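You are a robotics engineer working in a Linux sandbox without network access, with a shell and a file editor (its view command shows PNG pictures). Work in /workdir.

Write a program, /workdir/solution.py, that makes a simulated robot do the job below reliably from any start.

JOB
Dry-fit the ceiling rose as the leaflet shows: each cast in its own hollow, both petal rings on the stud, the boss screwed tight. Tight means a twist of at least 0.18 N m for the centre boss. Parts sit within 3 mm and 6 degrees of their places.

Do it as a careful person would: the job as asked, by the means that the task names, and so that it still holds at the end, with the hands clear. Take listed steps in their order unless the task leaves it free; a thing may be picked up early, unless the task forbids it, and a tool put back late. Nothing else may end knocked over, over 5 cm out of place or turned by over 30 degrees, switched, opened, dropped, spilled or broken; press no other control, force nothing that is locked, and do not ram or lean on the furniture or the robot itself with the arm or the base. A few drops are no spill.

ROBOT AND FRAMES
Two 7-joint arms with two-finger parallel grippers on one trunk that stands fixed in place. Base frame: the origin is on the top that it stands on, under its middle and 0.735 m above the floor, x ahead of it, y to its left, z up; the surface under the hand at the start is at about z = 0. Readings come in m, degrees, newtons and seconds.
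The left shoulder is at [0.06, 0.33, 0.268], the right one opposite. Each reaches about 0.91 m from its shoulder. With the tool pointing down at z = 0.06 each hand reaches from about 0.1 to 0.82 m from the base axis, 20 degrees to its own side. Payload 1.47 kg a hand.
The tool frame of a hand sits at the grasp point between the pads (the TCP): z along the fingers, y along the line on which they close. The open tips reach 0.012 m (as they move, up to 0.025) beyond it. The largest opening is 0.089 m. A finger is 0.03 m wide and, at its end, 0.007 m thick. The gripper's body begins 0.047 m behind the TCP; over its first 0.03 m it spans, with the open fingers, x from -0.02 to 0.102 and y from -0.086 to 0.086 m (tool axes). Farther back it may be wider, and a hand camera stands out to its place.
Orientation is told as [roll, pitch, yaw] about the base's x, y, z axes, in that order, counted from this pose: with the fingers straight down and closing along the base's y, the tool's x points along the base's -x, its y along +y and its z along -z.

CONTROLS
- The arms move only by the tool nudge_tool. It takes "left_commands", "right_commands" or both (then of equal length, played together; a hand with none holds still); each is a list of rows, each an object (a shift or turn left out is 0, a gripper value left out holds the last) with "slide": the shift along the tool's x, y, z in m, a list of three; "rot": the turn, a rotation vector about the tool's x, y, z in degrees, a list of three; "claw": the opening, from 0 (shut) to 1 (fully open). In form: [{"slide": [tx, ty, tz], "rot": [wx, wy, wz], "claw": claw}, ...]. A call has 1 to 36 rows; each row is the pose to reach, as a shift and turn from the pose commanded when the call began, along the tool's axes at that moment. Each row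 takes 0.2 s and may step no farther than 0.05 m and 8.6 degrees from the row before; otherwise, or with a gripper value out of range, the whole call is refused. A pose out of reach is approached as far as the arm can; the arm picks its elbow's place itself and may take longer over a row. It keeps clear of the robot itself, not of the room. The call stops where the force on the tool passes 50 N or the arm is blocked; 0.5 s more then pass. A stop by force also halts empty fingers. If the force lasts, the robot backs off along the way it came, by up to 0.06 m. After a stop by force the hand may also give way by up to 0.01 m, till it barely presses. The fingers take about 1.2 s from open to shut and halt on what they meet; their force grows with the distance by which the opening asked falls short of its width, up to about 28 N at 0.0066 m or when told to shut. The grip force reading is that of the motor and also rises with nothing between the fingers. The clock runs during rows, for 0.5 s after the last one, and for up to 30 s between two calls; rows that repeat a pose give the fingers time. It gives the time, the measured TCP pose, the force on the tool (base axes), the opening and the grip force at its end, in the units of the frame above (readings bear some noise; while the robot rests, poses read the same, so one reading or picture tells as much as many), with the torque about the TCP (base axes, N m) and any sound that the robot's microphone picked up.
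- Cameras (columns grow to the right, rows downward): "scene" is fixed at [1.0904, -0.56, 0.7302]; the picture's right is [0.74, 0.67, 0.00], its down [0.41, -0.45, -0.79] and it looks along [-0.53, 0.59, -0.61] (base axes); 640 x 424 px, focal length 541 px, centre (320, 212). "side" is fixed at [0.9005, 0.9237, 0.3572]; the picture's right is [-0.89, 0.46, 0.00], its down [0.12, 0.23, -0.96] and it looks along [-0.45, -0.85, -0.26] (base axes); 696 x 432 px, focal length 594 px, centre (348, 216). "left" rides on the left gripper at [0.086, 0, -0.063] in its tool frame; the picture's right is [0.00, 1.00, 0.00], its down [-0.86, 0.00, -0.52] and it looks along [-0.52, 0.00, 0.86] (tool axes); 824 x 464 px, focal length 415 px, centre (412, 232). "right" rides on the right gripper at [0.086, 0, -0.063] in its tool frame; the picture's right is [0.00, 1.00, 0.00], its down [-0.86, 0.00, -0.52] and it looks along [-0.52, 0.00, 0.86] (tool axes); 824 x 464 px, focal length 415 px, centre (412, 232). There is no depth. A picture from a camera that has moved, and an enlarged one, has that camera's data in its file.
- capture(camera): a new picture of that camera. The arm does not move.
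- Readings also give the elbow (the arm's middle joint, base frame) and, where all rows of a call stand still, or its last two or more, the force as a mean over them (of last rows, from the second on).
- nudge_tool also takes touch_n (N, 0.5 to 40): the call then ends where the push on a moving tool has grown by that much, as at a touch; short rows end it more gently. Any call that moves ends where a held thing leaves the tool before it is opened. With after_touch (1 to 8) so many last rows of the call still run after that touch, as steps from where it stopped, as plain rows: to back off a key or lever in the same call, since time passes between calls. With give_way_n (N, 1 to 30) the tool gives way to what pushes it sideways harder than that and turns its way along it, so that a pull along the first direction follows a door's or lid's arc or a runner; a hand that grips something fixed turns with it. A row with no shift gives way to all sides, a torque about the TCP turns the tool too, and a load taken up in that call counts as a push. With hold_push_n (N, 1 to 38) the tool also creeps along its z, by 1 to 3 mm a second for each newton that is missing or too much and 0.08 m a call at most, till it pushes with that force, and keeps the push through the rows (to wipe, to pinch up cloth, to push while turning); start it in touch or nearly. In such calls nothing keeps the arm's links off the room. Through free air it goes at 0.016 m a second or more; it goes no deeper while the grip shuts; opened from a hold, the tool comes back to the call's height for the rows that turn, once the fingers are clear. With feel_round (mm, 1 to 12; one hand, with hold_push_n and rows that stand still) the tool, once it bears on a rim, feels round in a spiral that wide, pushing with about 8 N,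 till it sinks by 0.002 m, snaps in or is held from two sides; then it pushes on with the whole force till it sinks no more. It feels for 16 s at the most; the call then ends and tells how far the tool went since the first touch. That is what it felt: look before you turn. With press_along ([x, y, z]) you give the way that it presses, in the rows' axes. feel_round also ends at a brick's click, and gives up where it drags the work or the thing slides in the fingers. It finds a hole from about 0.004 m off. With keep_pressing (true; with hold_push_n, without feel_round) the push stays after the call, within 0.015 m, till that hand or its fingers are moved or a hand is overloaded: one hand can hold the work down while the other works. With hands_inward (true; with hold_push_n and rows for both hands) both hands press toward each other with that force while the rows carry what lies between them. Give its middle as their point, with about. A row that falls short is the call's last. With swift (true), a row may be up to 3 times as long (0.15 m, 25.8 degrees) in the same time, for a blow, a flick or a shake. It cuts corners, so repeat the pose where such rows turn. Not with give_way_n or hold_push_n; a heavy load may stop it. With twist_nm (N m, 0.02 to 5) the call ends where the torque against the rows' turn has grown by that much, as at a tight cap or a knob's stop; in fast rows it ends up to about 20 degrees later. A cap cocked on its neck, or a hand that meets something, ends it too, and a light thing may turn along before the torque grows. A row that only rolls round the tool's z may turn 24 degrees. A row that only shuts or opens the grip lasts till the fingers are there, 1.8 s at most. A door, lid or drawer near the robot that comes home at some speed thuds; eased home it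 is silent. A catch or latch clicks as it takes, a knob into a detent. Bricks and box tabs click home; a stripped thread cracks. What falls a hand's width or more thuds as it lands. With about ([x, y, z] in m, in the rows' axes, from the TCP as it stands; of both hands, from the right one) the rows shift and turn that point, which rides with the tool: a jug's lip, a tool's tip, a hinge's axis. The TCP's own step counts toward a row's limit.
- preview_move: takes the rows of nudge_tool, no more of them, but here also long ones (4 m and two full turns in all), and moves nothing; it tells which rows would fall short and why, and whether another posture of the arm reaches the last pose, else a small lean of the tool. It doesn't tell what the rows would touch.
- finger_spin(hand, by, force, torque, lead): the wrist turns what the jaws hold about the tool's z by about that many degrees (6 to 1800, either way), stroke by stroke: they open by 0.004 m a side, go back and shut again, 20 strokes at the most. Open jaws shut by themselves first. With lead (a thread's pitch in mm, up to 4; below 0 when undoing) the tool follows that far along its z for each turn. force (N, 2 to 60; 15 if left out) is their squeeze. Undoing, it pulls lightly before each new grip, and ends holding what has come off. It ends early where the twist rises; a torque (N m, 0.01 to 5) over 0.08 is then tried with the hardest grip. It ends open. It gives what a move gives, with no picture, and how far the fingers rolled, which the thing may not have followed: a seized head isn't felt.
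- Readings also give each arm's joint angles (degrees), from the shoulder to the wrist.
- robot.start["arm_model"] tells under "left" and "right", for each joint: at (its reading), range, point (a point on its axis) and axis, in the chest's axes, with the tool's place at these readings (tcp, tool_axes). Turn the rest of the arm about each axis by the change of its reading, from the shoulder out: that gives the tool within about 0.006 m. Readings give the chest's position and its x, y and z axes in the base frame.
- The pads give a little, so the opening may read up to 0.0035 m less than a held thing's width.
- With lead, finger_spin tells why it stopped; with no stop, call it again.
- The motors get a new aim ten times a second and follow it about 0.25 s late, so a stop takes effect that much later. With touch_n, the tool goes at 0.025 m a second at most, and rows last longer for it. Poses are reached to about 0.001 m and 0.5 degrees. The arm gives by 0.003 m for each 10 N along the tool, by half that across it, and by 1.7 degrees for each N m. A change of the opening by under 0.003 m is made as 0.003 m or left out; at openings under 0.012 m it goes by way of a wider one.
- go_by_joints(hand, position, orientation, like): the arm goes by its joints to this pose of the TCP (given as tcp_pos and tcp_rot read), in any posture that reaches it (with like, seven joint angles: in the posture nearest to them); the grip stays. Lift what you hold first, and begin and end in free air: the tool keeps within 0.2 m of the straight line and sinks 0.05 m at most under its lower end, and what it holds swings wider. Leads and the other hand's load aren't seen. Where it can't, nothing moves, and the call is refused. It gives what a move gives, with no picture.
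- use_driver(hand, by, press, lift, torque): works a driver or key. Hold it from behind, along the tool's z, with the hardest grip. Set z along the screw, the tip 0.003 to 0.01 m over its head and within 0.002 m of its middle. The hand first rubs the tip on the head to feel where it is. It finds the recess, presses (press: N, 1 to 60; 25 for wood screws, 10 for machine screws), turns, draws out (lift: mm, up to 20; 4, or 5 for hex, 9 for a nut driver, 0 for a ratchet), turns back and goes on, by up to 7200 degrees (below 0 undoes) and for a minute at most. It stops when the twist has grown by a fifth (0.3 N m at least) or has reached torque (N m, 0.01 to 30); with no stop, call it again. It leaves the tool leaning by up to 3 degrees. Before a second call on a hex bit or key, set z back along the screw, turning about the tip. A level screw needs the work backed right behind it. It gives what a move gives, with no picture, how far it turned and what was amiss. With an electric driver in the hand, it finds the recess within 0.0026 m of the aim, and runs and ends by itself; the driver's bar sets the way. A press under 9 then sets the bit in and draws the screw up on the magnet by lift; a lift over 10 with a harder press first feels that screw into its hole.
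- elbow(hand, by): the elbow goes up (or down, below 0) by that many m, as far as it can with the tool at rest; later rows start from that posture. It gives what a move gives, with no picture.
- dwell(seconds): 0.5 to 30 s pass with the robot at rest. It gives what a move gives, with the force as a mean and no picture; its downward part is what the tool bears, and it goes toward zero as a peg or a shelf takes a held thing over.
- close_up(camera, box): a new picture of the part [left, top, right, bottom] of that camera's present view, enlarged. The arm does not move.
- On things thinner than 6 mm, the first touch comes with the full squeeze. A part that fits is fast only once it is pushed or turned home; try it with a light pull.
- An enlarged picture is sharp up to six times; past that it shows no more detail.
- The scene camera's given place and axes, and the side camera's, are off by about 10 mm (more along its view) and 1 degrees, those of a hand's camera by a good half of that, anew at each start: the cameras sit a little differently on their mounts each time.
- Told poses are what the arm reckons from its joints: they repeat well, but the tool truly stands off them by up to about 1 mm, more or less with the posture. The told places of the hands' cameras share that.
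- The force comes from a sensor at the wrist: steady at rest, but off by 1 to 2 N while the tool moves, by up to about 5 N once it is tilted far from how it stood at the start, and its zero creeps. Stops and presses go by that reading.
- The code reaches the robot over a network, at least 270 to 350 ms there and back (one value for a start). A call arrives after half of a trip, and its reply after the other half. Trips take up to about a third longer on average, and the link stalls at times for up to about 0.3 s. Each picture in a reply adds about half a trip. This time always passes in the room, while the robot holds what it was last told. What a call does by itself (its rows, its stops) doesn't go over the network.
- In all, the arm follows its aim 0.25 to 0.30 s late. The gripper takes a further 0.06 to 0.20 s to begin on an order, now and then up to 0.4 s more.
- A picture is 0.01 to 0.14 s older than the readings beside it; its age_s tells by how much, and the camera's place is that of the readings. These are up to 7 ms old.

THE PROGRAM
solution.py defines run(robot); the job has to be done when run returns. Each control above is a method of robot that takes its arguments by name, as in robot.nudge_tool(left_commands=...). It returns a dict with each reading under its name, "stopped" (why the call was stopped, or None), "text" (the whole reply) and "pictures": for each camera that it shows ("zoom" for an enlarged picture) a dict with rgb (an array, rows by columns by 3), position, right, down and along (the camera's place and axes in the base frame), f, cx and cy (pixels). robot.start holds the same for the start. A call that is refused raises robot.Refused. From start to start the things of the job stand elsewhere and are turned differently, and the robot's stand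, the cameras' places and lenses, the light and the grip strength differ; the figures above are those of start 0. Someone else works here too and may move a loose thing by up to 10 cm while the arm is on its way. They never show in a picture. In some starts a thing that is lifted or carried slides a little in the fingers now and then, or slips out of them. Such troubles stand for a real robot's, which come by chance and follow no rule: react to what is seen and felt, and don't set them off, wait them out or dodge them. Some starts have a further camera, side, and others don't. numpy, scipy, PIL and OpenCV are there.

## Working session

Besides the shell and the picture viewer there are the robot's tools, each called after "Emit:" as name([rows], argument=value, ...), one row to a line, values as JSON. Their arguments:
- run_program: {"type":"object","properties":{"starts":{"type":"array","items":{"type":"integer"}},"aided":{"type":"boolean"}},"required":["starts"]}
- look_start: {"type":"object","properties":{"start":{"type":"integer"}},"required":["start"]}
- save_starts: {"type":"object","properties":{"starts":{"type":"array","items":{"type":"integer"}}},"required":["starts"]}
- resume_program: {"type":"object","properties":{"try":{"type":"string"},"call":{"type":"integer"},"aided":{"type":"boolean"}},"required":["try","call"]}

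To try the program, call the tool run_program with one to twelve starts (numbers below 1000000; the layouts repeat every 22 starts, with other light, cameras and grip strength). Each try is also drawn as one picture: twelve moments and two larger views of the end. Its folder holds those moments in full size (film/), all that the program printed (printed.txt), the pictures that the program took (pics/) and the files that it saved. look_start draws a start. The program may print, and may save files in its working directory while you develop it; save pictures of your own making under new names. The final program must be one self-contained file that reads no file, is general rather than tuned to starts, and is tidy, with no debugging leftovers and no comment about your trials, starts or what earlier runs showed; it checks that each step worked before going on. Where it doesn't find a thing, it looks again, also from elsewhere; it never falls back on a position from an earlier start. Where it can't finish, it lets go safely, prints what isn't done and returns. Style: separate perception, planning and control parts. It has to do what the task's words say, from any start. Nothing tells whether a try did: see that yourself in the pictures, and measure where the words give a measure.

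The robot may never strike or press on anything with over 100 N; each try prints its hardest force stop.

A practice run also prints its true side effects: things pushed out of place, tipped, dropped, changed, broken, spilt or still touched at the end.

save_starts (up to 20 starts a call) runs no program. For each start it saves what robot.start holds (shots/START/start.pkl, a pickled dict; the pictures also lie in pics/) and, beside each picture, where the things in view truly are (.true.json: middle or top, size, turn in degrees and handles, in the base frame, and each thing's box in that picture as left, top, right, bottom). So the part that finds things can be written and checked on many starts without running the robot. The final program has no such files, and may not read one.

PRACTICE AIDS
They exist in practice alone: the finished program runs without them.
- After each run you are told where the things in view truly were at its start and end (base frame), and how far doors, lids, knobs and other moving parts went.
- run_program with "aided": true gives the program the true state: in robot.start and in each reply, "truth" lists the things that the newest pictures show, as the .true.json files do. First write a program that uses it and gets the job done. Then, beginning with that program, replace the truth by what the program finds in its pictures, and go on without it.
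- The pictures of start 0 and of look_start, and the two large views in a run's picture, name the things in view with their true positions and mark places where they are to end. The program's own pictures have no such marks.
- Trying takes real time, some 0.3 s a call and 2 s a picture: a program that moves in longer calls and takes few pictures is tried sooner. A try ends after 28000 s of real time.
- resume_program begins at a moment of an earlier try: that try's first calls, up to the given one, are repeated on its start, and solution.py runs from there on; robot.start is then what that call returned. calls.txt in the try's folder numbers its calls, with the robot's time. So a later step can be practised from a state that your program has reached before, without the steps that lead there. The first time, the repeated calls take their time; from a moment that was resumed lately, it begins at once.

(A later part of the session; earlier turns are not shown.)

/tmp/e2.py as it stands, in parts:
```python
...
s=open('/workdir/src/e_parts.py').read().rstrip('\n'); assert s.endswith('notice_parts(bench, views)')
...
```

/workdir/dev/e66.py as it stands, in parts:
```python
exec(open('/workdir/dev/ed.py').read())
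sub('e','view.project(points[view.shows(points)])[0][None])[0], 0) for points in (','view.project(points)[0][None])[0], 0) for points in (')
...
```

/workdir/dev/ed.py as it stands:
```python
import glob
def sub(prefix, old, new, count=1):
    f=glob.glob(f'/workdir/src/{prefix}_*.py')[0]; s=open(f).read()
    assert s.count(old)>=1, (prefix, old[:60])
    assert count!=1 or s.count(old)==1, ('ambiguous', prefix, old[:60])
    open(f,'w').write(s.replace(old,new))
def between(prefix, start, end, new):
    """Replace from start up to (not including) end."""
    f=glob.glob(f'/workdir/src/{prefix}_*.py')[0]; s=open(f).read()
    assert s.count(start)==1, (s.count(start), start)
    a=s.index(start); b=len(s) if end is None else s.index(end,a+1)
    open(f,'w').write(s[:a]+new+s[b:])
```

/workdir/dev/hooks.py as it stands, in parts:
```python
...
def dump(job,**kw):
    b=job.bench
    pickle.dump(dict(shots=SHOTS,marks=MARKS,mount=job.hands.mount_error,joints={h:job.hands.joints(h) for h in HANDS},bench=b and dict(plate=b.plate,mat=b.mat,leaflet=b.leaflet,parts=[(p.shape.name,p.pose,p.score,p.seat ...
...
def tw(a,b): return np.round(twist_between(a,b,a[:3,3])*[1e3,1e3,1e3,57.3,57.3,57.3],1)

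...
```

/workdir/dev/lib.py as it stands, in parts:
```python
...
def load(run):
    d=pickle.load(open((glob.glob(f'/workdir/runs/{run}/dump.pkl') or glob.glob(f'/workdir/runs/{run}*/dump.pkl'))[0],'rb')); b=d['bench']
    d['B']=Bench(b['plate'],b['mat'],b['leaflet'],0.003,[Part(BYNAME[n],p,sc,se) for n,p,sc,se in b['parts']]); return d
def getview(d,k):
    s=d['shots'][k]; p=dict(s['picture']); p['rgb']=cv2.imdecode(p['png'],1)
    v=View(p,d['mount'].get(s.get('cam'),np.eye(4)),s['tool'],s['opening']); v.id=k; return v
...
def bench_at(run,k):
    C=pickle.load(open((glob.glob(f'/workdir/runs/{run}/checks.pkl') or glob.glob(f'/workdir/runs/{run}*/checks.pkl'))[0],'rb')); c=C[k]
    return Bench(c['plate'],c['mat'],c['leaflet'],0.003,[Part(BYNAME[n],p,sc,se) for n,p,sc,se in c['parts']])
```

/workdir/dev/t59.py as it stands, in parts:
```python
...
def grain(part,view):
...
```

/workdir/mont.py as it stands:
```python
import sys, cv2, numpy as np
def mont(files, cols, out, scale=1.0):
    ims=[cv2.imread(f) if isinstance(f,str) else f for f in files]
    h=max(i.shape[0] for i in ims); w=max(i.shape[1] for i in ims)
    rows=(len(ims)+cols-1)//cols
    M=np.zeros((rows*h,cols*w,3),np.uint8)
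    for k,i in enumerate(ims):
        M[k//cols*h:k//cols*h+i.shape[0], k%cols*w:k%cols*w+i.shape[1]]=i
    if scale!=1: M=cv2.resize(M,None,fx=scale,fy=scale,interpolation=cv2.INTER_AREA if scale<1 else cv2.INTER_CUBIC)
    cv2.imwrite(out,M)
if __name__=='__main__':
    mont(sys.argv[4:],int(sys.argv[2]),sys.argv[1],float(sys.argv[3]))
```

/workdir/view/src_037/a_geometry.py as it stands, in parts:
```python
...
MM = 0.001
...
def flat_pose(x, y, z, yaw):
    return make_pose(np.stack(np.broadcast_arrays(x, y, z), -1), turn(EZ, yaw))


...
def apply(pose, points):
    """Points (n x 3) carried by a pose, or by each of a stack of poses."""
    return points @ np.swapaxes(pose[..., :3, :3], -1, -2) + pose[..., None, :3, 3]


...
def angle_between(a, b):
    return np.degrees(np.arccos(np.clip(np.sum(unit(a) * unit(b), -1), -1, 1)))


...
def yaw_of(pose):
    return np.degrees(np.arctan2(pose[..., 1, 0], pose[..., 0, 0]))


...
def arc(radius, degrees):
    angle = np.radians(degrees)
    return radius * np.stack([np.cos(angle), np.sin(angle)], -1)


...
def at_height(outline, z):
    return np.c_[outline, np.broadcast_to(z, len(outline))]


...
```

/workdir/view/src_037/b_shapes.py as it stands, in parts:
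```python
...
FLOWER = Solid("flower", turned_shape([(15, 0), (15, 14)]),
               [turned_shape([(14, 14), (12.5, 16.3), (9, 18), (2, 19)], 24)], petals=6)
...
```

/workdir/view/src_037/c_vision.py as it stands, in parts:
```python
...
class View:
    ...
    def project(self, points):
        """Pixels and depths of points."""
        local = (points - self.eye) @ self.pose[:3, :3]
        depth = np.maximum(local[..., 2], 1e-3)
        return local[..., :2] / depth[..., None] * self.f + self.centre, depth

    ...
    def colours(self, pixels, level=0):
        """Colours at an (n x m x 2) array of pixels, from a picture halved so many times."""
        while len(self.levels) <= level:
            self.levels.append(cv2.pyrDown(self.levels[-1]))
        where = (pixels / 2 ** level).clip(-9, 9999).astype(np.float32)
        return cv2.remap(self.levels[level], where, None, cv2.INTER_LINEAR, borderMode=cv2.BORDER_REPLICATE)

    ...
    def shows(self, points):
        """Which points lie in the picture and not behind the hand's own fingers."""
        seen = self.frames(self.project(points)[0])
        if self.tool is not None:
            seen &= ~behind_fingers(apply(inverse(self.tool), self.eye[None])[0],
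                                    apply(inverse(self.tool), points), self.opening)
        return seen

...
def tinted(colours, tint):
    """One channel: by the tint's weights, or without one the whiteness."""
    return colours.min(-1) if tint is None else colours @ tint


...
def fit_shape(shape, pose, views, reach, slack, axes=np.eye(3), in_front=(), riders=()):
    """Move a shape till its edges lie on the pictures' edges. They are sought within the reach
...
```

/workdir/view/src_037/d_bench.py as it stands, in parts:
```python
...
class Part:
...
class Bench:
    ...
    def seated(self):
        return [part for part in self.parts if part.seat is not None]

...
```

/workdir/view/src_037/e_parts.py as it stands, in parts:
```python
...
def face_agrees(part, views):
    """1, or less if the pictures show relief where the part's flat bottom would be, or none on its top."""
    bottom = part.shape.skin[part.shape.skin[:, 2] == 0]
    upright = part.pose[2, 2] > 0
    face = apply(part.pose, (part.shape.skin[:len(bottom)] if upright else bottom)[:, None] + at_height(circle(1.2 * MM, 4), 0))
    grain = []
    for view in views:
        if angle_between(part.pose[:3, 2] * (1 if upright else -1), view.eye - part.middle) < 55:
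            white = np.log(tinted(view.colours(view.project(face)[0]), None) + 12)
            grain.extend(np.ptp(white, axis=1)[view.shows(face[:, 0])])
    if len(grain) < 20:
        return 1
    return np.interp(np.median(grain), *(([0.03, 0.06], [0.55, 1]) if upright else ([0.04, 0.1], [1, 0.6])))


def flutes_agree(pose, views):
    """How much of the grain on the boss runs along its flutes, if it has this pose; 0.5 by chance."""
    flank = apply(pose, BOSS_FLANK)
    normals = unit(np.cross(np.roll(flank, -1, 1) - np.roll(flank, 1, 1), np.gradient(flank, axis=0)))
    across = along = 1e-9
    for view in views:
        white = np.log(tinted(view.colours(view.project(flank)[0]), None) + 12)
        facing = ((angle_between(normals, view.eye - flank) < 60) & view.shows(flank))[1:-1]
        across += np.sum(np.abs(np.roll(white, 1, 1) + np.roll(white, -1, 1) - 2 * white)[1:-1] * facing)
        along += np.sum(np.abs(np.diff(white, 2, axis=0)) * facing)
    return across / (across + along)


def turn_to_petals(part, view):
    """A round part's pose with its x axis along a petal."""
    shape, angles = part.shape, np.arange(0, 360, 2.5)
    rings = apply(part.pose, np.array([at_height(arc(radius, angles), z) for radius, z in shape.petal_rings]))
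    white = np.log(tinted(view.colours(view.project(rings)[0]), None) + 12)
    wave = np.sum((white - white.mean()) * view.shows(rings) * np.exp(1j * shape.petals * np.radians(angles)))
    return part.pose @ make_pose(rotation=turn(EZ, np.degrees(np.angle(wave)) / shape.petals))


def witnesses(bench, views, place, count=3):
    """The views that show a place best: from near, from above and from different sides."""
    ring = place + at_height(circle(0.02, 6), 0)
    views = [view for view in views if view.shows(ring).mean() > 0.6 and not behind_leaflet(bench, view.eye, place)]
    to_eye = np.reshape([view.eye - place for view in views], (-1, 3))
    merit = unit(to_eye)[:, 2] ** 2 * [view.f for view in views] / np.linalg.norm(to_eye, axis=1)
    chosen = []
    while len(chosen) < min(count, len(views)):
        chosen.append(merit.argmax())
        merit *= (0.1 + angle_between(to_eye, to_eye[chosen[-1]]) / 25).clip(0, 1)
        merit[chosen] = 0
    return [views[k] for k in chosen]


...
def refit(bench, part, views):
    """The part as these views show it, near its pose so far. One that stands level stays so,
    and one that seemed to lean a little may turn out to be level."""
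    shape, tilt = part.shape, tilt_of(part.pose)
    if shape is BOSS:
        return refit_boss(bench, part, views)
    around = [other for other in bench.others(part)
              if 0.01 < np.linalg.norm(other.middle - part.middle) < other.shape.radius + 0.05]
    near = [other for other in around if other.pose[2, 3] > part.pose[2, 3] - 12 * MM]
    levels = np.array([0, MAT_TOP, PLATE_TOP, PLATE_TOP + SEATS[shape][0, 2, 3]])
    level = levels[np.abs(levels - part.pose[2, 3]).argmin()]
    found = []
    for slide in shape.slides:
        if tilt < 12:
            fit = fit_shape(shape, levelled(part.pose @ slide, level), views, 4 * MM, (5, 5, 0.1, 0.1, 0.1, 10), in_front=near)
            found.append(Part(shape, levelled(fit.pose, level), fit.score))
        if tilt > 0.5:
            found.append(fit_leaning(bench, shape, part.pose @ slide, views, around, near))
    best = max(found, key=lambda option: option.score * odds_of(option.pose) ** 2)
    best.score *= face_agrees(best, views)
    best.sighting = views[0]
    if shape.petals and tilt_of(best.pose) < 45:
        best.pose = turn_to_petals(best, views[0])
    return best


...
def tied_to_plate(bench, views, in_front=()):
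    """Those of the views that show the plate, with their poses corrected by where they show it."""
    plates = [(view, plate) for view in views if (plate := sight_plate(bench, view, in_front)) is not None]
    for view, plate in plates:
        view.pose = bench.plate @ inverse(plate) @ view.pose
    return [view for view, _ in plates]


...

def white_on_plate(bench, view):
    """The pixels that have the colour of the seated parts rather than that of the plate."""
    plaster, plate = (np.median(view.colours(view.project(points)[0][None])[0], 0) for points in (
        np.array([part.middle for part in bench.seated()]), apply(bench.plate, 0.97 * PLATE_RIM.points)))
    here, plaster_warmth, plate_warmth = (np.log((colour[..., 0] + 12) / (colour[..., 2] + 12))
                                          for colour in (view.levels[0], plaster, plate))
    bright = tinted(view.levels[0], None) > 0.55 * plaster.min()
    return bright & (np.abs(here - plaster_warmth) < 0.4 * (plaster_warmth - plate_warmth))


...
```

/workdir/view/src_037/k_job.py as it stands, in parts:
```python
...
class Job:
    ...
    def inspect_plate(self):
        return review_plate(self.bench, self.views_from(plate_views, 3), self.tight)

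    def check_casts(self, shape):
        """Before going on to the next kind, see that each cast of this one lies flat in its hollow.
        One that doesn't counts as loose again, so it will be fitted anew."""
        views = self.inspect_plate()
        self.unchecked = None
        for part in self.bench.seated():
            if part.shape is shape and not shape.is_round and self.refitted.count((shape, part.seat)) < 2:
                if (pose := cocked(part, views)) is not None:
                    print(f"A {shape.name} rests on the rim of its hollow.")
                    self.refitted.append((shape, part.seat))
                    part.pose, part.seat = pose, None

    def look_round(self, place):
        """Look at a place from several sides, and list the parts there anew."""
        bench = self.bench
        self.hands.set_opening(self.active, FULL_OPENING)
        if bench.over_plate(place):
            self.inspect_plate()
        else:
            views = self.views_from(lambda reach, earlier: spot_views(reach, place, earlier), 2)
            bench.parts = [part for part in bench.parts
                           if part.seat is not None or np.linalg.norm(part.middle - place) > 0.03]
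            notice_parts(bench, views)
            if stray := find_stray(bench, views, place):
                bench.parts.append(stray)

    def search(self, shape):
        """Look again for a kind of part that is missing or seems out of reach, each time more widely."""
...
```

```bash
cd /workdir; n=$(grep -n "HITCH" runs/037_start43/log.txt | cut -d: -f1); sed -n "$((n-24)),$((n+48))p" runs/037_start43/log.txt | cut -c1-170 | grep -v "plate fit"
```

```text
[ 554] SEEN [ 0.0016 -0.0003  0.0007] tilt 35.2 sc 0.89
[ 555] PLAN flower [ 0.691  -0.4237  0.0164] tilt 35 sc 0.89 right tilts 5 30 seat 1 open 0.046
[ 557]    #225 nudge r 4.9s [-9, 53, 0, 68, 0, 64, -13] [0.7038, -0.4234, 0.0398] op 0.0465 0.1 F [-0.2, 0.4, -0.1] {'right_commands': (5, [-0.0005, 0.0007, 0.0673], None
[ 558]    #226 view 72 right
[ 558]       TRUE in tool flower cast [-13.1  -1.   26. ] yaw -17.5 tilt 30
[ 558] BETWEEN [ 1.4  0.3  0.  -0.   0.2 -0.1] sc 0.79 arrival [-0.0002 -0.0002 -0.    ]
[ 559]    #227 nudge r 2.4s [-9, 53, 0, 68, 0, 64, -13] [0.7038, -0.4233, 0.0398] op 0.0295 28.2 F [-0.1, 0.3, 0.1] {'right_commands': (2, 0, 0)} 
[ 561]    #228 nudge r 2.3s [-9, 50, 0, 67, 0, 68, -13] [0.7036, -0.4234, 0.0752] op 0.0295 28.3 F [-0.5, 0.1, -0.4] {'right_commands': (2, [-0.0032, -0.0011, -0.0348], N
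[ 563]    #229 go_by r 2.4s [12, 32, 2, 84, 14, 74, -70] [0.6033, -0.1441, 0.1539] op 0.0295 27.7 F [0.0, 1.1, -1.0] dq [-1. -0.  2.] err [ 0.5 -0.4 -0.1] 
[ 565]    #230 go_by r 2.2s [33, 24, 3, 110, 30, 62, -132] [0.3997, 0.0323, 0.0922] op 0.0295 27.9 F [-0.2, 1.6, -1.4] dq [-2. -0.  3.] err [ 1.   0.6 -0.2] 
[ 566]    #231 view 73 right
[ 566]       TRUE in tool flower cast [-11.2  -0.4  27.7] yaw -13.7 tilt 5
[ 566] HOVER held [ 2.3 -0.1  0.   0.   0.1  0.3] 0.63
[ 566] HOVER plate [-0.   0.7  0.4 -0.   0.  -0.1]
[ 567]    #232 nudge r 2.0s [33, 27, 3, 110, 30, 60, -134] [0.4017, 0.0312, 0.0646] op 0.0295 27.9 F [-0.4, 1.6, -1.3] {'right_commands': (3, [-0.0155, 0.0008, 0.0232], N
[ 570]    #233 nudge r 2.1s [33, 28, 3, 110, 30, 59, -134] [0.4014, 0.0314, 0.0607] op 0.0295 28.5 F [-0.2, 1.7, -0.5] {'right_commands': (11, [-0.0055, -0.0, 0.0095], No
[ 570] DOWN short 4.2 lateral [ 2.2846 -0.0527]
[ 575]    #234 nudge r 4.1s [33, 28, 3, 110, 30, 59, -134] [0.4015, 0.0316, 0.0605] op 0.0295 28.1 F [-1.9, 0.3, 4.0] {'right_commands': (16, 0, None), 'hold_push_n': 4, 
[ 575] FELT short 4.0 lateral [2.1963 0.1701]
[ 582]    #235 nudge r 4.1s [33, 28, 4, 110, 30, 59, -134] [0.4015, 0.0317, 0.0605] op 0.0295 28.0 F [-2.0, 0.1, 3.9] {'right_commands': (16, 0, None), 'hold_push_n': 4, 
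[ 582] FELT short 4.0 lateral [2.2395 0.2566]
[ 588]    #236 nudge r 4.0s [32, 28, 4, 110, 30, 59, -134] [0.4016, 0.0317, 0.0605] op 0.0295 28.4 F [-1.0, 1.0, 1.8] {'right_commands': (16, 0, None), 'hold_push_n': 4, 
[ 588] FELT short 4.0 lateral [2.1644 0.3067]
[ 588] HITCH Hitch('the flower would not go home')
[ 589]    #237 nudge r 1.1s [32, 26, 4, 110, 30, 60, -133] [0.4017, 0.0309, 0.0727] op 0.0295 28.2 F [-0.2, 1.7, -1.7] {'right_commands': (1, [0.0072, 0.0, -0.0126], None
[ 592]    #238 go_by r 2.8s [39, 46, 2, 79, 32, 62, -112] [0.4757, 0.1609, 0.0789] op 0.0295 28.5 F [-0.1, 1.8, -1.3] dq [-2.  0.  2.] err [ 1.1  0.  -0.2] 
[ 593]    #239 nudge r 1.7s [38, 48, 3, 79, 32, 60, -113] [0.4755, 0.161, 0.0562] op 0.0295 28.1 F [0.1, 2.2, -1.1] {'right_commands': (2, [-0.0115, -0.0001, 0.0199], Non
[ 596]    #240 nudge r 3.1s [38, 48, 3, 79, 32, 60, -113] [0.4755, 0.1607, 0.0486] op 0.0295 28.4 F [-0.1, 2.0, -0.5] {'right_commands': (12, [-0.006, -0.0, 0.0104], None
[ 597]    #241 nudge r 1.5s [38, 48, 3, 79, 32, 60, -113] [0.4755, 0.1607, 0.0485] op 0.0385 0.0 F [0.0, 2.1, -1.0] {'right_commands': (1, 0, np.float64(0.428410372040586
[ 598]    #242 nudge r 1.6s [35, 44, 3, 76, 30, 67, -112] [0.5003, 0.1359, 0.1089] op 0.0385 0.1 F [-0.3, 1.9, -1.5] {'right_commands': (4, [-0.0, 0.0, -0.07], None)} 
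[ 599]    #243 nudge r 1.9s [35, 44, 3, 76, 30, 68, -112] [0.5005, 0.1358, 0.1092] op 0.0887 0.0 F [-0.2, 1.9, -1.4] {'right_commands': (1, 0, 1.0)} 
[ 600]    #244 go_by r 2.2s [45, 38, 0, 71, 17, 73, -101] [0.4711, 0.1647, 0.185] op 0.0887 0.0 F [-0.4, 1.0, -0.5] dq [ 0. -0. -0.] err [ 1.3 -0.8 -0.2] 
[ 601]    #245 view 74 right
[ 603]    #246 go_by r 4.9s [48, 50, 0, 51, 0, 79, 28] [0.5178, 0.1808, 0.1779] op 0.0887 0.1 F [-0.2, 0.4, 0.1] dq [ 0.  0. -0.] err [ 1.1  0.3 -0.2] 
[ 603]    #247 view 75 right
[ 604] CHECK 247
[ 605] PLAN flower [0.4751 0.1629 0.0185] tilt 0 sc 0.74 left tilts 0 0 seat 1 open 0.046
[ 606]    #248 nudge l 3.6s [-24, -25, -1, 106, 0, 98, 0] [0.3579, 0.4691, 0.4375] op 0.0455 0.0 F [0.5, -0.1, 0.1] {'left_commands': (1, 0, np.float64(0.5186020293122886
[ 607]    #249 go_by r 1.5s [30, 30, 0, 70, 0, 79, 21] [0.5996, -0.0203, 0.2581] op 0.0887 0.0 F [-0.2, -0.1, 0.0] dq [-0. -1.  0.] err [ 1.1 -0.8  0.1] 
[ 609]    #250 go_by r 3.0s [-24, -24, 0, 106, 0, 99, 0] [0.3591, -0.4688, 0.4379] op 0.0887 0.1 F [-0.5, 0.4, 0.2] dq [ 1. -0. -0.] err [ 1.8  0.4 -0.1] 
[ 610]    #251 go_by l 2.2s [22, 6, 0, 131, 0, 43, -35] [0.4743, 0.1626, 0.1112] op 0.0455 0.0 F [0.3, -0.4, 0.4] dq [-0. -0.  0.] err [ 0.9 -0.6  0.2] 
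[ 611]    #252 view 76 left
[ 611] SEEN [-0.0007  0.0002  0.    ] tilt 0.0 sc 0.67
[ 612] PLAN flower [0.4744 0.1631 0.0185] tilt 0 sc 0.67 left tilts 0 0 seat 1 open 0.046
[ 613]    #253 nudge l 5.2s [21, 14, 0, 134, 0, 32, -35] [0.4729, 0.1635, 0.0406] op 0.0455 0.0 F [0.0, -0.1, 0.4] {'left_commands': (5, [-0.0006, 0.0005, 0.07], None), '
[ 614]    #254 view 77 left
[ 614]       TRUE in tool flower cast [-0.3  0.9 22.1] yaw 178.9 tilt 0
[ 614] BETWEEN [ 0.1  0.3 -0.2 -0.2 -0.6 -0.1] sc 0.84 arrival [-0.0005  0.0001  0.    ]
[ 616]    #255 nudge l 2.2s [21, 14, 0, 134, 0, 32, -36] [0.4733, 0.1634, 0.0411] op 0.03 28.1 F [0.1, -0.3, 0.7] {'left_commands': (2, 0, 0)} 
[ 618]    #256 nudge l 2.3s [21, 10, 1, 133, 0, 37, -36] [0.4733, 0.1632, 0.0761] op 0.03 28.3 F [0.0, 0.1, 0.2] {'left_commands': (2, [0.0, 0.0, -0.035], None), 'touch_n
[ 619]    #257 go_by l 1.7s [41, 9, 0, 132, 0, 40, -4] [0.3978, 0.0333, 0.0882] op 0.03 28.6 F [0.2, 0.2, 0.3] dq [-0. -0.  0.] err [ 0.8 -0.4  0.2] 
[ 620]    #258 view 78 left
[ 620]       TRUE in tool flower cast [-0.1  1.5 22.2] yaw -179.4 tilt 0
[ 620] HOVER held [ 0.2  0.6 -0.   0.1 -0.   0.3] 0.72
[ 620] HOVER plate [ 0.9  0.7 -0.  -0.   0.   0.7]
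[ 621]    #259 nudge l 2.1s [41, 12, 0, 133, 0, 35, -3] [0.397, 0.0343, 0.0603] op 0.03 28.2 F [-0.1, 0.0, 0.3] {'left_commands': (3, [-0.0005, -0.0001, 0.0271], None)} 
[ 624]    #260 nudge l 2.8s [41, 13, 0, 133, 0, 34, -3] [0.3977, 0.0337, 0.0533] op 0.03 28.1 F [0.0, -0.2, 0.8] {'left_commands': (11, [-0.0, -0.0, 0.011], None), 'touch
[ 624] DOWN short 0.4 lateral [0.3476 0.139 ]
[ 625]    #261 nudge l 1.5s [41, 13, 0, 133, 0, 34, -3] [0.3977, 0.0336, 0.0532] op 0.0387 0.0 F [0.1, -0.1, 0.4] {'left_commands': (1, 0, np.float64(0.42841037204058624)
[ 625]    #262 nudge l 1.6s [40, 4, 1, 130, 0, 45, -3] [0.3973, 0.0339, 0.1235] op 0.0387 0.0 F [0.1, -0.3, 0.0] {'left_commands': (4, [0.0, 0.0, -0.07], None)} 
[ 626]    #263 view 79 left
[ 626] HOME flower 1 False [0.3 0.2 0.2 0.  0.  0.4] sc 0.71 n 38 misfit 0.4
[ 626] CHECK 263
[ 627]    #264 go_by l 2.9s [40, 6, 2, 110, -2, 43, 3] [0.4922, -0.0589, 0.2706] op 0.0387 0.1 F [0.0, -0.5, 0.0] dq [-2. -0.  2.] err [ 0.9  0.8 -0.4] 
[ 628]    #265 view 80 left
[ 630]    #266 go_by l 4.2s [35, 18, -2, 89, 0, 73, 93] [0.5356, 0.019, 0.2548] op 0.0387 0.1 F [-0.1, -0.2, 0.1] dq [ 1. -0. -2.] err [0.9 0.3 0.6] 
[ 631]    #267 view 81 left
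[ 633]    #268 go_by l 5.1s [47, 20, 5, 87, -2, 73, -88] [0.4228, -0.1167, 0.2546] op 0.0387 0.0 F [-0.1, 0.0, -0.1] dq [-4. -0.  5.] err [ 1.2 -0.7  0.4] 
[ 633]    #269 view 82 left
```

```bash
cd /workdir; cat > dev/t74.py <<'E'
exec(open('/workdir/dev/lib.py').read())
def log(*a): pass
# petal phase accuracy: estimates at 'SEEN' marks versus truth
rows=[]
for f in sorted(glob.glob('/workdir/runs/03[367]_start*/dump.pkl')):
    run=f.split('/')[3]; d=load(run); P=d['B'].plate
    T=[s['truth'] for s in d['shots'] if s.get('truth')][-1]
    names=set(t['name'] for t in T)
    out=[]
    for t in T:
        if t['name'].startswith('flower'):
            c=np.array(t['centre'])-P[:3,3]; seat=np.degrees(np.arctan2(c[1],c[0])); out.append((t['yaw']-seat+30)%60-30)
    print(run,np.round(out), names if len(names)>4 else '')
E
python dev/t74.py
```

```text
033_start36 [-8.  0. -0.  1.] 
033_start38 [ 2.  1.  1. -0.] 
033_start41 [-1. -0.  2.  2.] 
033_start42 [ 0. -0.  1.  2.] 
033_start44 [2. 1. 4. 1.] 
033_start46 [ 1.  1.  1. -2.] 
033_start50 [ 1.  1.  0. -0.] 
033_start52 [ 0. -0.  0. -1.] 
033_start55 [-0. -0.  0. -1.] 
033_start56 [1. 0. 1. 1.] 
033_start57 [ 0. -1. -0.  1.] 
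036_start37 [-0.  0.  1.  0.] 
036_start39 [-0. -2.  4. -2.] 
036_start40 [ 1.  7.  1. -3.] 
036_start43 [  4.  -3. -12. -24.] 
036_start45 [ 9.  1.  4. -0.] 
036_start47 [-0.  1.  1.  1.] 
036_start48 [ 3.  0.  1. -0.] 
036_start49 [ 0.  0. -1. -2.] 
036_start51 [2. 3. 1. 1.] 
036_start53 [ 0. -0. -1.  3.] 
036_start54 [  8.  16. -14.  -4.] 
036_start66 [-2. -3. -0. -3.] 
037_start43 [13.  1.  0. -1.] 
037_start54 [ 1. -0.  0. -1.] 
037_start58 [0. 1. 1. 0.] 
037_start59 [ 0.  0. -0. -0.] 
037_start60 [ 0. -0.  1. -0.] 
037_start61 [-0.  0.  0.  0.] 
037_start62 [ 0. -1.  0.  0.] 
037_start65 [ 1.  3. -2. -0.] 
037_start67 [-2.  1.  2.  1.] 
037_start69 [ 1.  2. -1. -0.] 
037_start76 [ 1. -0.  0. -1.] 
037_start78 [-0. -0.  2.  1.] 
```

```bash
cd /workdir; cat > dev/t75.py <<'E'
exec(open('/workdir/dev/lib.py').read())
def log(*a): pass
import pickle
cases=[]
for f in sorted(glob.glob('/workdir/runs/03[367]_start*/dump.pkl')):
    run=f.split('/')[3]; d=load(run); P=d['B'].plate; out=[]
    for k,name,pose,_ in d['marks']:
        s=d['shots'][k]
        if name!='flower' or not s.get('truth'): continue
        T=[t for t in s['truth'] if t['name'].startswith('flower')]
        if not T: continue
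        t=min(T,key=lambda t:np.linalg.norm(np.array(t['centre'])-pose[:3,3]))
        dist=np.linalg.norm(s['tool'][:3,3]-pose[:3,3]); kind='S' if dist>.06 else 'B' if pose[2,3]<.03 else 'H'
        v=getview(d,k); e=(yaw_of(pose)-t['yaw']+30)%60-30
        re=(yaw_of(turn_to_petals(Part(FLOWER,pose),v))-t['yaw']+30)%60-30
        out.append('%s%.0f/%.0f%s'%(kind,e,re,'t' if t['tilt']>3 else ''))
        cases.append((run,k,kind,pose,t,e,re))
    print(run,' '.join(out))
pickle.dump(cases,open('/workdir/view/t75.pkl','wb'))
E
python dev/t75.py
```

```text
033_start36 S0/0 B0/-24 H-0/4 S-2/-2 B-2/-1 H1/-2 S0/0 B0/-2 H0/-3 S2/2 B2/2 H7/-8
033_start38 S1/1 B0/-0 H1/0 S-0/-0 B-0/-1 H-1/-7 S0/0 S-0/-0 B0/0 H-1/2 S-0/-0 B-0/-1 S-2/-2 B-2/-3 H-1/-2
033_start41 S-0/-0 B-0/-1 H1/-2 S-1/-1 B-1/-0 H-2/27 S-0/-0 B-0/1 H-0/1 S-1/-1 B-1/-1 H-1/-23
033_start42 S-1/-2 B-1/-3 H-1/1 S-1/-1 B-2/-18 H-1/6 S0/0 B0/2 H0/-1 S-1/-1 B-1/-1 H-1/-2
033_start44 S0/0 B-0/-1 H-1/-3 S1/1 B1/23 H2/-23 S-0/-0 B-1/-9 H-4/-8 S2/2t B3/-1t H-2/1
033_start46 S-0/-0 B-0/-7 H-1/-2 S2/2 B2/1 H2/3 S-0/-0 B-1/-2 H-1/17 S0/0 B-0/-2 H-0/-10
033_start50 S-1/-1 B-0/-8 H-1/-12 S-0/-0 B-0/-4 H-0/5 S-0/-0 B3/-25 S-1/-1 B-1/-1 H-0/-11 S0/0 B-0/1 S-1/-1 B-1/2 H-1/-1
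033_start52 S-0/-0 B-1/-2 H0/1 S1/1 B2/-3 H1/-1 S-0/-0 B0/1 H-0/-3 S-1/-1 B-1/2 H0/4
033_start55 S1/1 B1/-5 H1/-5 S0/0 B0/-1 H0/-0 S-0/-0 B-0/1 H-1/0 S-0/-0 B-0/0 S0/0 B0/1 H-0/0
033_start56 S-0/0 B-0/-1 H-1/-2 S-1/-1 B-1/7 H-1/-11 S-0/-0 B0/-6 H-1/-0 S-0/-0 B-0/-1 H-1/-1
033_start57 S0/0 B1/-11 H1/-6 S-0/-0 B0/-1 H-0/-1 S-1/-1 B-1/-2 H0/-1 S-0/-0 B-1/2 H1/-9
036_start37 S1/1 B1/-0 H0/-5 S0/0 B0/-1 H-0/4 S0/0 B1/-1 H0/-2 S1/1 B1/2 H-2/-0
036_start39 S-0/-0 B0/-0 H-1/10 S-0/-0 B0/-1 H2/-3 S3/3 B3/0 H2/5 S-4/-4 B-4/1 H-4/1
036_start40 S0/0 B0/3 H-0/-1 S-3/-3 B-3/-5 H-7/-2 S-1/-1 B-1/2 H-1/0 S1/1t B2/-2t H2/8
036_start43 
036_start45 S-4/-4 B-4/-23 H-4/-11 S-1/-1 B-0/1 H-9/1 S-0/-0 B-0/-4 H1/0 S-1/-1 B-1/-2 H-1/-2
036_start47 S-1/-1 S-0/-0 B0/-1 H0/-4 S-1/-0 B-0/-1 H-0/-9 S-1/-1 B-1/-10 H-1/-6 S2/2t B2/2t H-0/0
036_start48 S-0/-1 B0/-6 H0/-6 S0/0 B-0/-6 H0/-0 S-2/-2 B-2/-1 H-2/4 S-4/-4 B-4/-4 H-3/2
036_start49 S0/0 B0/0 H-0/-4 S0/0 B0/1 H1/1 S2/2 B1/0 H1/-1 S-1/-1t B-2/-1t H2/0
036_start51 S-2/-2 B-2/4 H-1/-19 S-2/-2 B-2/0 H-2/0 S-1/-1 B-1/-5 H-1/5 S3/3t B4/3t H-2/-29
036_start53 S0/0 S-0/-0 B0/-1 H-1/-1 S-3/-3 B-3/-2 H-3/-8 S0/0 B1/1 H1/1 S-3/-3t B-4/-3t H1/-0
036_start54 
036_start66 S3/3 B3/-4 H3/-6 S-1/-1 B-1/1 H2/1 S-0/-0 B-0/-1 H-0/2 S1/1t B4/-5t H3/-3
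037_start43 S-1/-1 B-1/2 H-1/-6 S-1/-1 B-1/1 H-13/6 S1/1t B1/1t H0/-1 S0/0t B0/-0t H-2/-0t S1/1 B1/-2 H-1/-14
037_start54 S0/0 B1/-1 H0/30 S-1/-1 B-1/3 H-0/-7 S-3/-3t B-3/-3t H-1/-2 S0/0t B0/1t H1/-0
037_start58 S-1/-1 B-1/-1 H-1/1 S0/1 B4/-19 S0/0 B0/0 H-0/-1 S-0/-0 B-0/1 H0/1 S-0/-0 B-0/-4 H-0/1
037_start59 S-0/-0 B-1/-26 H-0/6 S-0/-0 B-0/-1 H-1/2 S-1/-1 B-1/-1 H1/-16 S-0/-0 B-0/6 H0/-12
037_start60 S0/0 B1/3 H1/0 S0/0 B-0/1 H1/-5 S-1/-1 B-1/1 H-1/2 S-0/-0 B0/1 H0/5
037_start61 S-0/-0 B-1/0 H0/3 S-1/-1 B-1/-1 H-1/-3 S0/0 B0/-1 H-0/-3 S-1/-1 B-1/-10 H0/-6
037_start62 S-0/-0 B-1/-6 H-1/-26 S-0/-0 B-0/-3 H-0/-18 S1/1 B1/4 H0/-3 S-1/-1t B-1/4t H-0/6
037_start65 S-3/-3 B-3/-19 H-3/-2 S-0/-0 B-0/-3 H0/-10 S0/-0t B1/-6t H1/-7t S0/0t B1/0t H-0/-24
037_start67 S2/2 B2/1 H3/-1 S-0/-1 B-0/-2 H-0/-4 S-2/-2 B-2/-12 H-1/1 S0/0 B0/-4 H-1/6
037_start69 S-0/-0 B-0/-3 H0/-5 S-1/-1 B-2/0 H-1/-16 S-7/-7 S-1/-1 B-2/1 H-2/0 S-0/-0 B0/-1 H0/-6
037_start76 S1/1 B0/-1 H1/-12 S-1/-1 B-0/-4 H-1/1 S0/0t B1/1t H1/-1 S-2/-2t B-2/-4t H1/-3
037_start78 S-0/-0 B-1/1 H-1/-1 S-1/-1 B-2/-4 H-2/1 S0/0 B0/0 H0/-0 S0/0 B0/3 H0/1
```

```bash
cd /workdir; cat > dev/t76.py <<'E'
exec(open('/workdir/dev/lib.py').read())
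def log(*a): pass
import re
def wave(part,view):
    shape, angles = part.shape, np.arange(0, 360, 2.5)
    rings = apply(part.pose, np.array([at_height(arc(radius, angles), z) for radius, z in shape.petal_rings]))
    white = np.log(tinted(view.colours(view.project(rings)[0]), None) + 12)
    return np.mean((white - white.mean()) * view.shows(rings) * np.exp(1j * shape.petals * np.radians(angles)))
E_=[]
for f in sorted(glob.glob('/workdir/runs/03[67]_start*/dump.pkl')):
    run=f.split('/')[3]; d=load(run); L=open(f'/workdir/runs/{run}/log.txt').read().split('\n')
    ks=[i for i,l in enumerate(L) if 'PLAN beaded' in l]
    if not ks: continue
    vs=[int(m.group(1)) for l in L[:ks[0]] if (m:=re.search(r' view (\d+)',l))][-3:]
    ck=[int(l.split()[-1]) for l in L[:ks[0]] if 'CHECK' in l][-1]; B=bench_at(run,ck)
    views=tied_to_plate(B,[getview(d,k) for k in vs]); T=[t for k in vs for t in d['shots'][k]['truth'] if t['name'].startswith('flower')]
    out=[]
    for p in B.seated():
        if p.shape is FLOWER:
            t=min(T,key=lambda t:np.linalg.norm(np.array(t['centre'])-p.middle))
            fit=fit_shape(FLOWER,p.pose,views,3*MM,(3,3,.3,.3,.3,.01)); q=Part(FLOWER,fit.pose)
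            true=(t['yaw']-yaw_of(q.pose)+30)%60-30
            W=[wave(q,v) for v in views]; est=np.degrees(np.angle(sum(W)))/6
            E_.append(est-true); out.append('%3.0f:%4.1f [%s] %.3f'%(true,est-true,' '.join('%.0f'%((np.degrees(np.angle(w))/6-true+30)%60-30) for w in W),abs(sum(W))/3))
    print(run,' | '.join(out))
print(np.percentile(np.abs(E_),[50,90,99,100]),np.mean(E_))
E
python dev/t76.py
```

```text
036_start37  -0:-1.3 [0 -0 -16] 0.030 |  -0: 0.4 [0 0 1] 0.042 |  -0: 0.1 [-0 -0 2] 0.044 |   2:-0.3 [0 -1 0] 0.042
036_start39   0: 0.1 [1 -0 0] 0.057 |  -2:-0.1 [-1 0 0] 0.053 |  -2:-0.4 [-1 -1 0] 0.048 |   4:-0.4 [-1 -0 -0] 0.057
036_start40  -0: 0.3 [0 -1 1] 0.036 |   7: 0.7 [-7 1 0] 0.039 |   1: 0.7 [1 5 -1] 0.037 |  -1:-0.4 [-0 0 -2] 0.051
036_start45   4:-0.5 [0 -0 -1] 0.043 |   9: 0.4 [-0 1 -0] 0.042 |  -1: 0.0 [0 1 -0] 0.034 |   1:-0.1 [-0 -0 1] 0.042
036_start47  -0:-4.9 [-1 0 -14] 0.019 |   1:-0.2 [-0 -1 -0] 0.026 |   1:-0.3 [-0 -0 -1] 0.031 |  -0: 0.2 [0 0 0] 0.035
036_start48   0:-0.6 [-1 0 -0] 0.034 |  -1: 0.4 [1 1 -0] 0.028 |   2:-1.4 [-2 -4 -1] 0.020 |   3: 0.5 [0 -3 1] 0.034
036_start49  -0:-0.1 [-1 0 0] 0.050 |  -0:-0.1 [1 -1 -1] 0.049 |  -1:-1.0 [-1 -1 -1] 0.050 |  -2: 0.4 [0 1 -1] 0.053
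036_start51   1:-0.3 [0 -1 -1] 0.038 |   2:-0.2 [0 -2 -1] 0.038 |   1:-0.6 [-1 -1 -1] 0.058 |   2: 1.4 [10 -1 -1] 0.045
036_start53  -0: 0.3 [1 0 0] 0.025 |   3:-1.5 [-29 -0 -1] 0.029 |  -1: 0.1 [0 -0 1] 0.036 |  -0:-0.1 [-0 0 0] 0.022
036_start66  -3:-1.8 [-1 -1 -22] 0.038 |  -3: 0.5 [0 0 2] 0.038 |  -0: 1.6 [7 -2 -0] 0.046 |  -2:-0.1 [0 -1 0] 0.053
037_start43   1: 0.4 [0 0 1] 0.045 |  13:-0.1 [-0 0 -0] 0.051 |  -0:-0.0 [1 -1 -0] 0.049 |  -0: 1.0 [0 1 1] 0.050
037_start54  -0: 0.1 [0 1 -1] 0.050 |  -0: 0.2 [1 -0 0] 0.053 |   1:-0.0 [0 -0 -0] 0.048 |  -1: 0.2 [-0 0 1] 0.053
037_start58   1:-0.2 [0 -0 -0] 0.053 |   0: 0.0 [0 -0 0] 0.050 |   0: 0.9 [1 1 1] 0.051 |   1:-0.5 [-1 -1 -0] 0.051
037_start59  -0: 0.3 [0 1 -0] 0.052 |   1:-0.5 [-1 -0 -1] 0.049 |  -1: 0.1 [0 -0 0] 0.046 |  -0:-0.7 [-1 -1 -0] 0.053
037_start60  -0: 0.0 [0 0 -0] 0.050 |  -0: 1.7 [-1 6 -0] 0.044 |   1:-0.4 [-1 0 -1] 0.041 |  -0: 0.9 [0 -0 4] 0.054
037_start61   0: 1.2 [-1 -1 12] 0.043 |   1:-0.7 [-1 -0 -1] 0.053 |   0: 0.2 [0 -0 1] 0.054 |   0:-0.2 [-1 -0 1] 0.060
037_start62   0: 0.1 [-0 -0 0] 0.029 |   0: 0.1 [0 -0 -0] 0.034 |  -1:-0.1 [1 1 -1] 0.038 |   0: 0.2 [-0 -0 2] 0.046
037_start65   3:-0.0 [-1 1 -0] 0.051 |   0:-0.1 [-0 -0 0] 0.049 |  -1:-0.3 [-1 1 -1] 0.047 |   0:-0.9 [-1 -1 -2] 0.052
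037_start67  -2: 0.0 [-0 -0 0] 0.044 |   1:-0.1 [1 -1 0] 0.048 |   2:-0.2 [1 -0 -1] 0.038 |   1:-0.3 [0 -1 -1] 0.047
037_start69  -1: 0.6 [1 0 1] 0.031 |   1:-1.1 [-1 -0 -1] 0.041 |   1:-0.1 [-1 1 -0] 0.043 |   0:-0.9 [-2 -1 0] 0.048
037_start76  -0:-0.5 [-0 -1 -0] 0.052 |  -0: 0.5 [1 0 1] 0.047 |  -1:-0.4 [-1 -0 -0] 0.045 |   1:-0.9 [-0 -1 -2] 0.051
037_start78   1:-0.0 [1 0 -1] 0.046 |   1: 0.1 [0 0 -0] 0.043 |  -0: 0.5 [1 0 0] 0.042 |  -0:-0.2 [-0 -0 -0] 0.041
[0.3348 1.1222 2.2191 4.9272] -0.09573942921440567
```

```bash
cd /workdir; cat > /tmp/e.py <<'E'
exec(open('/workdir/dev/ed.py').read())
between('e','def turn_to_petals(part, view):','def witnesses',
'''def turn_to_petals(part, views):
    """A round part's pose with its x axis along a petal."""
    shape, angles, wave = part.shape, np.arange(0, 360, 2.5), 0
    rings = apply(part.pose, np.array([at_height(arc(radius, angles), z) for radius, z in shape.petal_rings]))
    for view in views:
        white = view.whiteness(rings)
        wave += np.sum((white - white.mean()) * view.shows(rings) * np.exp(1j * shape.petals * np.radians(angles)))
    return part.pose @ flat_pose(0, 0, 0, np.degrees(np.angle(wave)) / shape.petals)


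''')
sub('e','turn_to_petals(best, views[0])','turn_to_petals(best, views[:1])')
sub('e','white = np.log(tinted(view.colours(view.project(face)[0]), None) + 12)\n            grain.extend(np.ptp(white, axis=1)','grain.extend(np.ptp(view.whiteness(face), axis=1)')
sub('e','np.log(tinted(view.colours(view.project(flank)[0]), None) + 12)','view.whiteness(flank)')
sub('e','''def white_on_plate(bench, view):''','''def spun(part, views):
    """The pose of a round part whose petals the views show turned in its hollow; None if they point as they should."""
    pose = turn_to_petals(part, views)
    log('SPUN', part.seat, tw(part.pose, pose)[5])
    return pose if angle_between(pose[:3, 0], part.pose[:3, 0]) > 5 else None


def white_on_plate(bench, view):''')
between('k','''        """Before going on to the next kind''','    def look_round',
'''        """Before going on to the next kind, see that each cast of this one sits true in its hollow.
        One that doesn't counts as loose again, so it will be fitted anew."""
        views = self.inspect_plate()
        self.unchecked = None
        for part in self.bench.seated():
            if part.shape is shape and self.refitted.count((shape, part.seat)) < 2:
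                if (pose := (spun if shape.is_round else cocked)(part, views)) is not None:
                    print(f"A {shape.name} does not sit true.")
                    self.refitted.append((shape, part.seat))
                    part.pose, part.seat = pose, None

''')
E
python /tmp/e.py; cat src/c_vision.py
```

```text
# ======================================================================================
# Perception: pictures, and fitting a shape to them
# ======================================================================================

FULL_OPENING = 0.0887
CAMERA_IN_TOOL = make_pose((0.086, 0, -0.063), turn(EY, -31.17) @ turn(EZ, 90))


def fingertip(opening):
    """How far the fingertips reach beyond the TCP; they swing on links as they close."""
    open_angle = np.radians(40.15)
    angle = np.arcsin(np.sin(open_angle) - (FULL_OPENING - opening) / 0.11)
    return 0.0124 + 0.055 * (np.cos(angle) - np.cos(open_angle))


def finger_boxes(opening):
    """The fingers and their links as boxes (low and high corner) in the tool frame."""
    tip, half = fingertip(opening), opening / 2
    one = np.array([[(-0.015, half, tip - 0.010), (0.015, half + 0.007, tip)],
                    [(-0.015, half, tip - 0.042), (0.015, half + 0.013, tip - 0.010)],
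                    [(-0.020, half, -0.070), (0.020, half + 0.034, tip - 0.040)]])
    other = one * (1, -1, 1)
    other[:, :, 1] = other[:, ::-1, 1]
    return np.vstack([one, other])


class View:
    """One picture, with the camera's pose and, for a hand's camera, the fingers in the way."""

    def __init__(self, picture, mount_error=np.eye(4), tool=None, opening=FULL_OPENING):
        axes = Rotation.from_matrix(np.c_[picture["right"], picture["down"], picture["along"]])
        self.told = make_pose(picture["position"], axes.as_matrix())
        self.pose = self.told @ mount_error
        self.f, self.centre = picture["f"], np.array([picture["cx"], picture["cy"]]) - 0.5
        self.levels = [cv2.GaussianBlur(np.asarray(picture["rgb"], np.float32), (0, 0), 0.7)]
        self.size = np.array(self.levels[0].shape[1::-1])
        self.tool, self.opening = tool, opening

    @property
    def eye(self):
        return self.pose[:3, 3]

    def project(self, points):
        """Pixels and depths of points."""
        local = (points - self.eye) @ self.pose[:3, :3]
        depth = np.maximum(local[..., 2], 1e-3)
        return local[..., :2] / depth[..., None] * self.f + self.centre, depth

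    def rays(self, pixels):
        flat = (np.asarray(pixels, float) - self.centre) / self.f
        return flat @ self.pose[:3, :2].T + self.pose[:3, 2]

    def on_level(self, pixels, z):
        rays = self.rays(pixels)
        return self.eye + rays * ((z - self.eye[2]) / np.minimum(rays[..., 2], -1e-3))[..., None]

    def colours(self, pixels, level=0):
        """Colours at an (n x m x 2) array of pixels, from a picture halved so many times."""
        while len(self.levels) <= level:
            self.levels.append(cv2.pyrDown(self.levels[-1]))
        where = (pixels / 2 ** level).clip(-9, 9999).astype(np.float32)
        return cv2.remap(self.levels[level], where, None, cv2.INTER_LINEAR, borderMode=cv2.BORDER_REPLICATE)

    def frames(self, pixels, margin=2):
        return np.all((pixels > margin) & (pixels < self.size - 1 - margin), -1)

    def shows(self, points):
        """Which points lie in the picture and not behind the hand's own fingers."""
        seen = self.frames(self.project(points)[0])
        if self.tool is not None:
            seen &= ~behind_fingers(apply(inverse(self.tool), self.eye[None])[0],
                                    apply(inverse(self.tool), points), self.opening)
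        return seen

    def cover(self, parts):
        """A mask of the pixels that these parts take up, with a rim to spare."""
        mask = np.zeros(self.size[::-1], np.uint8)
        for part in parts:
            pixels, depth = self.project(apply(part.pose, part.shape.skin))
            for pixel, radius in zip(pixels[depth > 0.03], 4.5 * MM * self.f / depth[depth > 0.03]):
                cv2.circle(mask, np.round(pixel).astype(int), int(radius), 1, -1)
        return mask


def behind_fingers(eye, points, opening):
    """Whether the sight lines from an eye to points (tool frame) pass through a finger."""
    boxes = finger_boxes(opening + 2 * MM) + np.array([[-1, 0, -1], [1, 0, 1]]) * 2 * MM
    crossing = (boxes - eye) / (points - eye + 1e-9)[..., None, None, :]
    enters, leaves = crossing.min(-2).max(-1), crossing.max(-2).min(-1)
    return np.any((enters < leaves) & (enters < 1), -1)


def tinted(colours, tint):
    """One channel: by the tint's weights, or without one the whiteness."""
    return colours.min(-1) if tint is None else colours @ tint


@dataclass
class Sightings:
    """Where a picture shows a shape's edges, across their expected places."""
    points: np.ndarray
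    across: np.ndarray
    offset: np.ndarray
    pixel: np.ndarray
    strength: np.ndarray
    weight: np.ndarray
    sure: np.ndarray


def sight_edges(view, shape, pose, reach, mask, trust=1.0):
    """Look for each edge point of the shape within a reach of where the pose puts it."""
    edges = shape.edges(pose, view.eye)
    points = apply(pose, edges.points)
    pixels, depth = view.project(points)
    k = np.flatnonzero(view.shows(points))
    k = k[mask[tuple(np.round(pixels[k]).astype(int).T[::-1])] == 0]
    if len(k) < 5:
        return None
    points, pixels, depth, contrast = points[k], pixels[k], depth[k], edges.contrast[k]
    run = view.project(points + 1e-4 * edges.tangents[k] @ pose[:3, :3].T)[0] - pixels
    length = np.linalg.norm(run, axis=1) * depth / view.f / 1e-4
    left = unit(run[:, ::-1] * (1, -1))

    span = np.maximum(reach * view.f / depth, 1.5)
    level = int(np.clip(np.ceil(np.log2(np.median(span) / 6)), 0, 4))
    stride = 2 ** level / 2
    count = int(np.ceil(np.median(span) / stride)) + 3
    steps = np.arange(-count, count + 1) * stride
    colours = view.colours(pixels[:, None] + steps[:, None] * left[:, None], level)
    values = tinted(colours, shape.tint)
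    sure = np.abs(contrast) > 0.3
    rise = np.where(sure[:, None], (values[:, 4:] - values[:, :-4]) * np.sign(contrast)[:, None],
                    np.linalg.norm(colours[:, 4:] - colours[:, :-4], axis=-1))
    rise /= np.maximum(values[:, 4:], values[:, :-4]).clip(0) + 15
    steps = steps[2:-2]
    peaks = (rise[:, 1:-1] >= rise[:, :-2]) & (rise[:, 1:-1] > rise[:, 2:])
    merit = peaks * rise[:, 1:-1].clip(0) * np.exp(-0.5 * (steps[1:-1] / span[:, None]) ** 2)
    best, rows = merit.argmax(1) + 1, np.arange(len(k))
    before, peak, after = (rise[rows, best + shift] for shift in (-1, 0, 1))
    offset = steps[best] + stride * (0.5 * (before - after) / np.minimum(before - 2 * peak + after, -1e-6)).clip(-1, 1)
    strength = np.where(merit.max(1) > 0, (peak / 0.22).clip(0, 1), 0)

    flat = (pixels - view.centre) / view.f
    across = np.c_[left, -np.sum(left * flat, 1)] @ view.pose[:3, :3].T
    weight = trust * edges.trust[k] * length * np.where(sure, 1, 0.3)
    return Sightings(points, across, offset * depth / view.f, depth / view.f, strength, weight, sure)


@dataclass
class Fit:
    pose: np.ndarray
    score: float = 0.0
    count: float = 0.0
    information: np.ndarray = None


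def twist_between(start, end, pivot):
    """The shift of the pivot and the turn (radians) that lead from one pose to the other."""
    motion = end @ inverse(start)
    return np.r_[apply(motion, pivot[None])[0] - pivot, rotation_vector(motion[:3, :3])]


def fit_shape(shape, pose, views, reach, slack, axes=np.eye(3), in_front=(), riders=()):
    """Move a shape till its edges lie on the pictures' edges. They are sought within the reach
    at first, then ever closer. Slack tells by how many millimetres and degrees the given pose
    may be off along and about the axes. Riders are parts that sit on the shape with a little play.
    The score is the share of the edges that were found."""
    start = pose
    sigma = np.r_[np.array(slack[:3]) * MM, np.radians(slack[3:])]
    stiffness = np.kron(np.eye(2), axes.T) / sigma[:, None]
    prior = stiffness.T @ stiffness
    hidden = [view.cover(in_front) for view in views]
    pieces = [(view, shape, np.eye(4), mask | view.cover(riders), 1) for view, mask in zip(views, hidden)]
    pieces += [(view, rider.shape, inverse(pose) @ rider.pose, mask, 0.12) for view, mask in zip(views, hidden)
               for rider in riders if view.shows(rider.middle[None])[0]]
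    finest = (0.7 if len(views) == 1 else 1.2) * MM
    reaches = [*np.geomspace(reach, finest, 2 + int(2 * np.log2(reach / finest))), finest]
    for reach in reaches:
        found = [sight_edges(view, piece, pose @ place, reach, mask, trust) for view, piece, place, mask, trust in pieces]
        found = [vars(sightings).values() for sightings in found if sightings is not None]
        if not found:
            return Fit(pose)
        seen = Sightings(*map(np.concatenate, zip(*found)))
        pivot = apply(pose, shape.middle[None])[0]
        slope = np.c_[seen.across, np.cross(seen.points - pivot, seen.across)]
        noise = np.hypot(0.5 * seen.pixel, 0.35 * reach)
        drift = twist_between(start, pose, pivot)
        miss = seen.offset
        for width in (3, 1.5, 1, 1):
            weight = seen.weight * seen.strength ** 2 / (noise ** 2 + (miss / width) ** 2) / 2
            weight /= 1 + (miss / noise / width / 2) ** 2
            information = slope.T @ (slope * weight[:, None])
            twist = np.linalg.solve(information + prior, slope.T @ (weight * seen.offset) - prior @ drift)
            miss = seen.offset - slope @ twist
        pose = twisted(pose, twist, pivot)
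    met = seen.strength * np.exp(-0.5 * (miss / np.hypot(0.7 * seen.pixel, 0.5 * finest)) ** 2)
    share = seen.weight * np.where(seen.sure, 1, 0.3)
    return Fit(pose, share @ met / (share.sum() + 1), seen.weight @ met, information)
```

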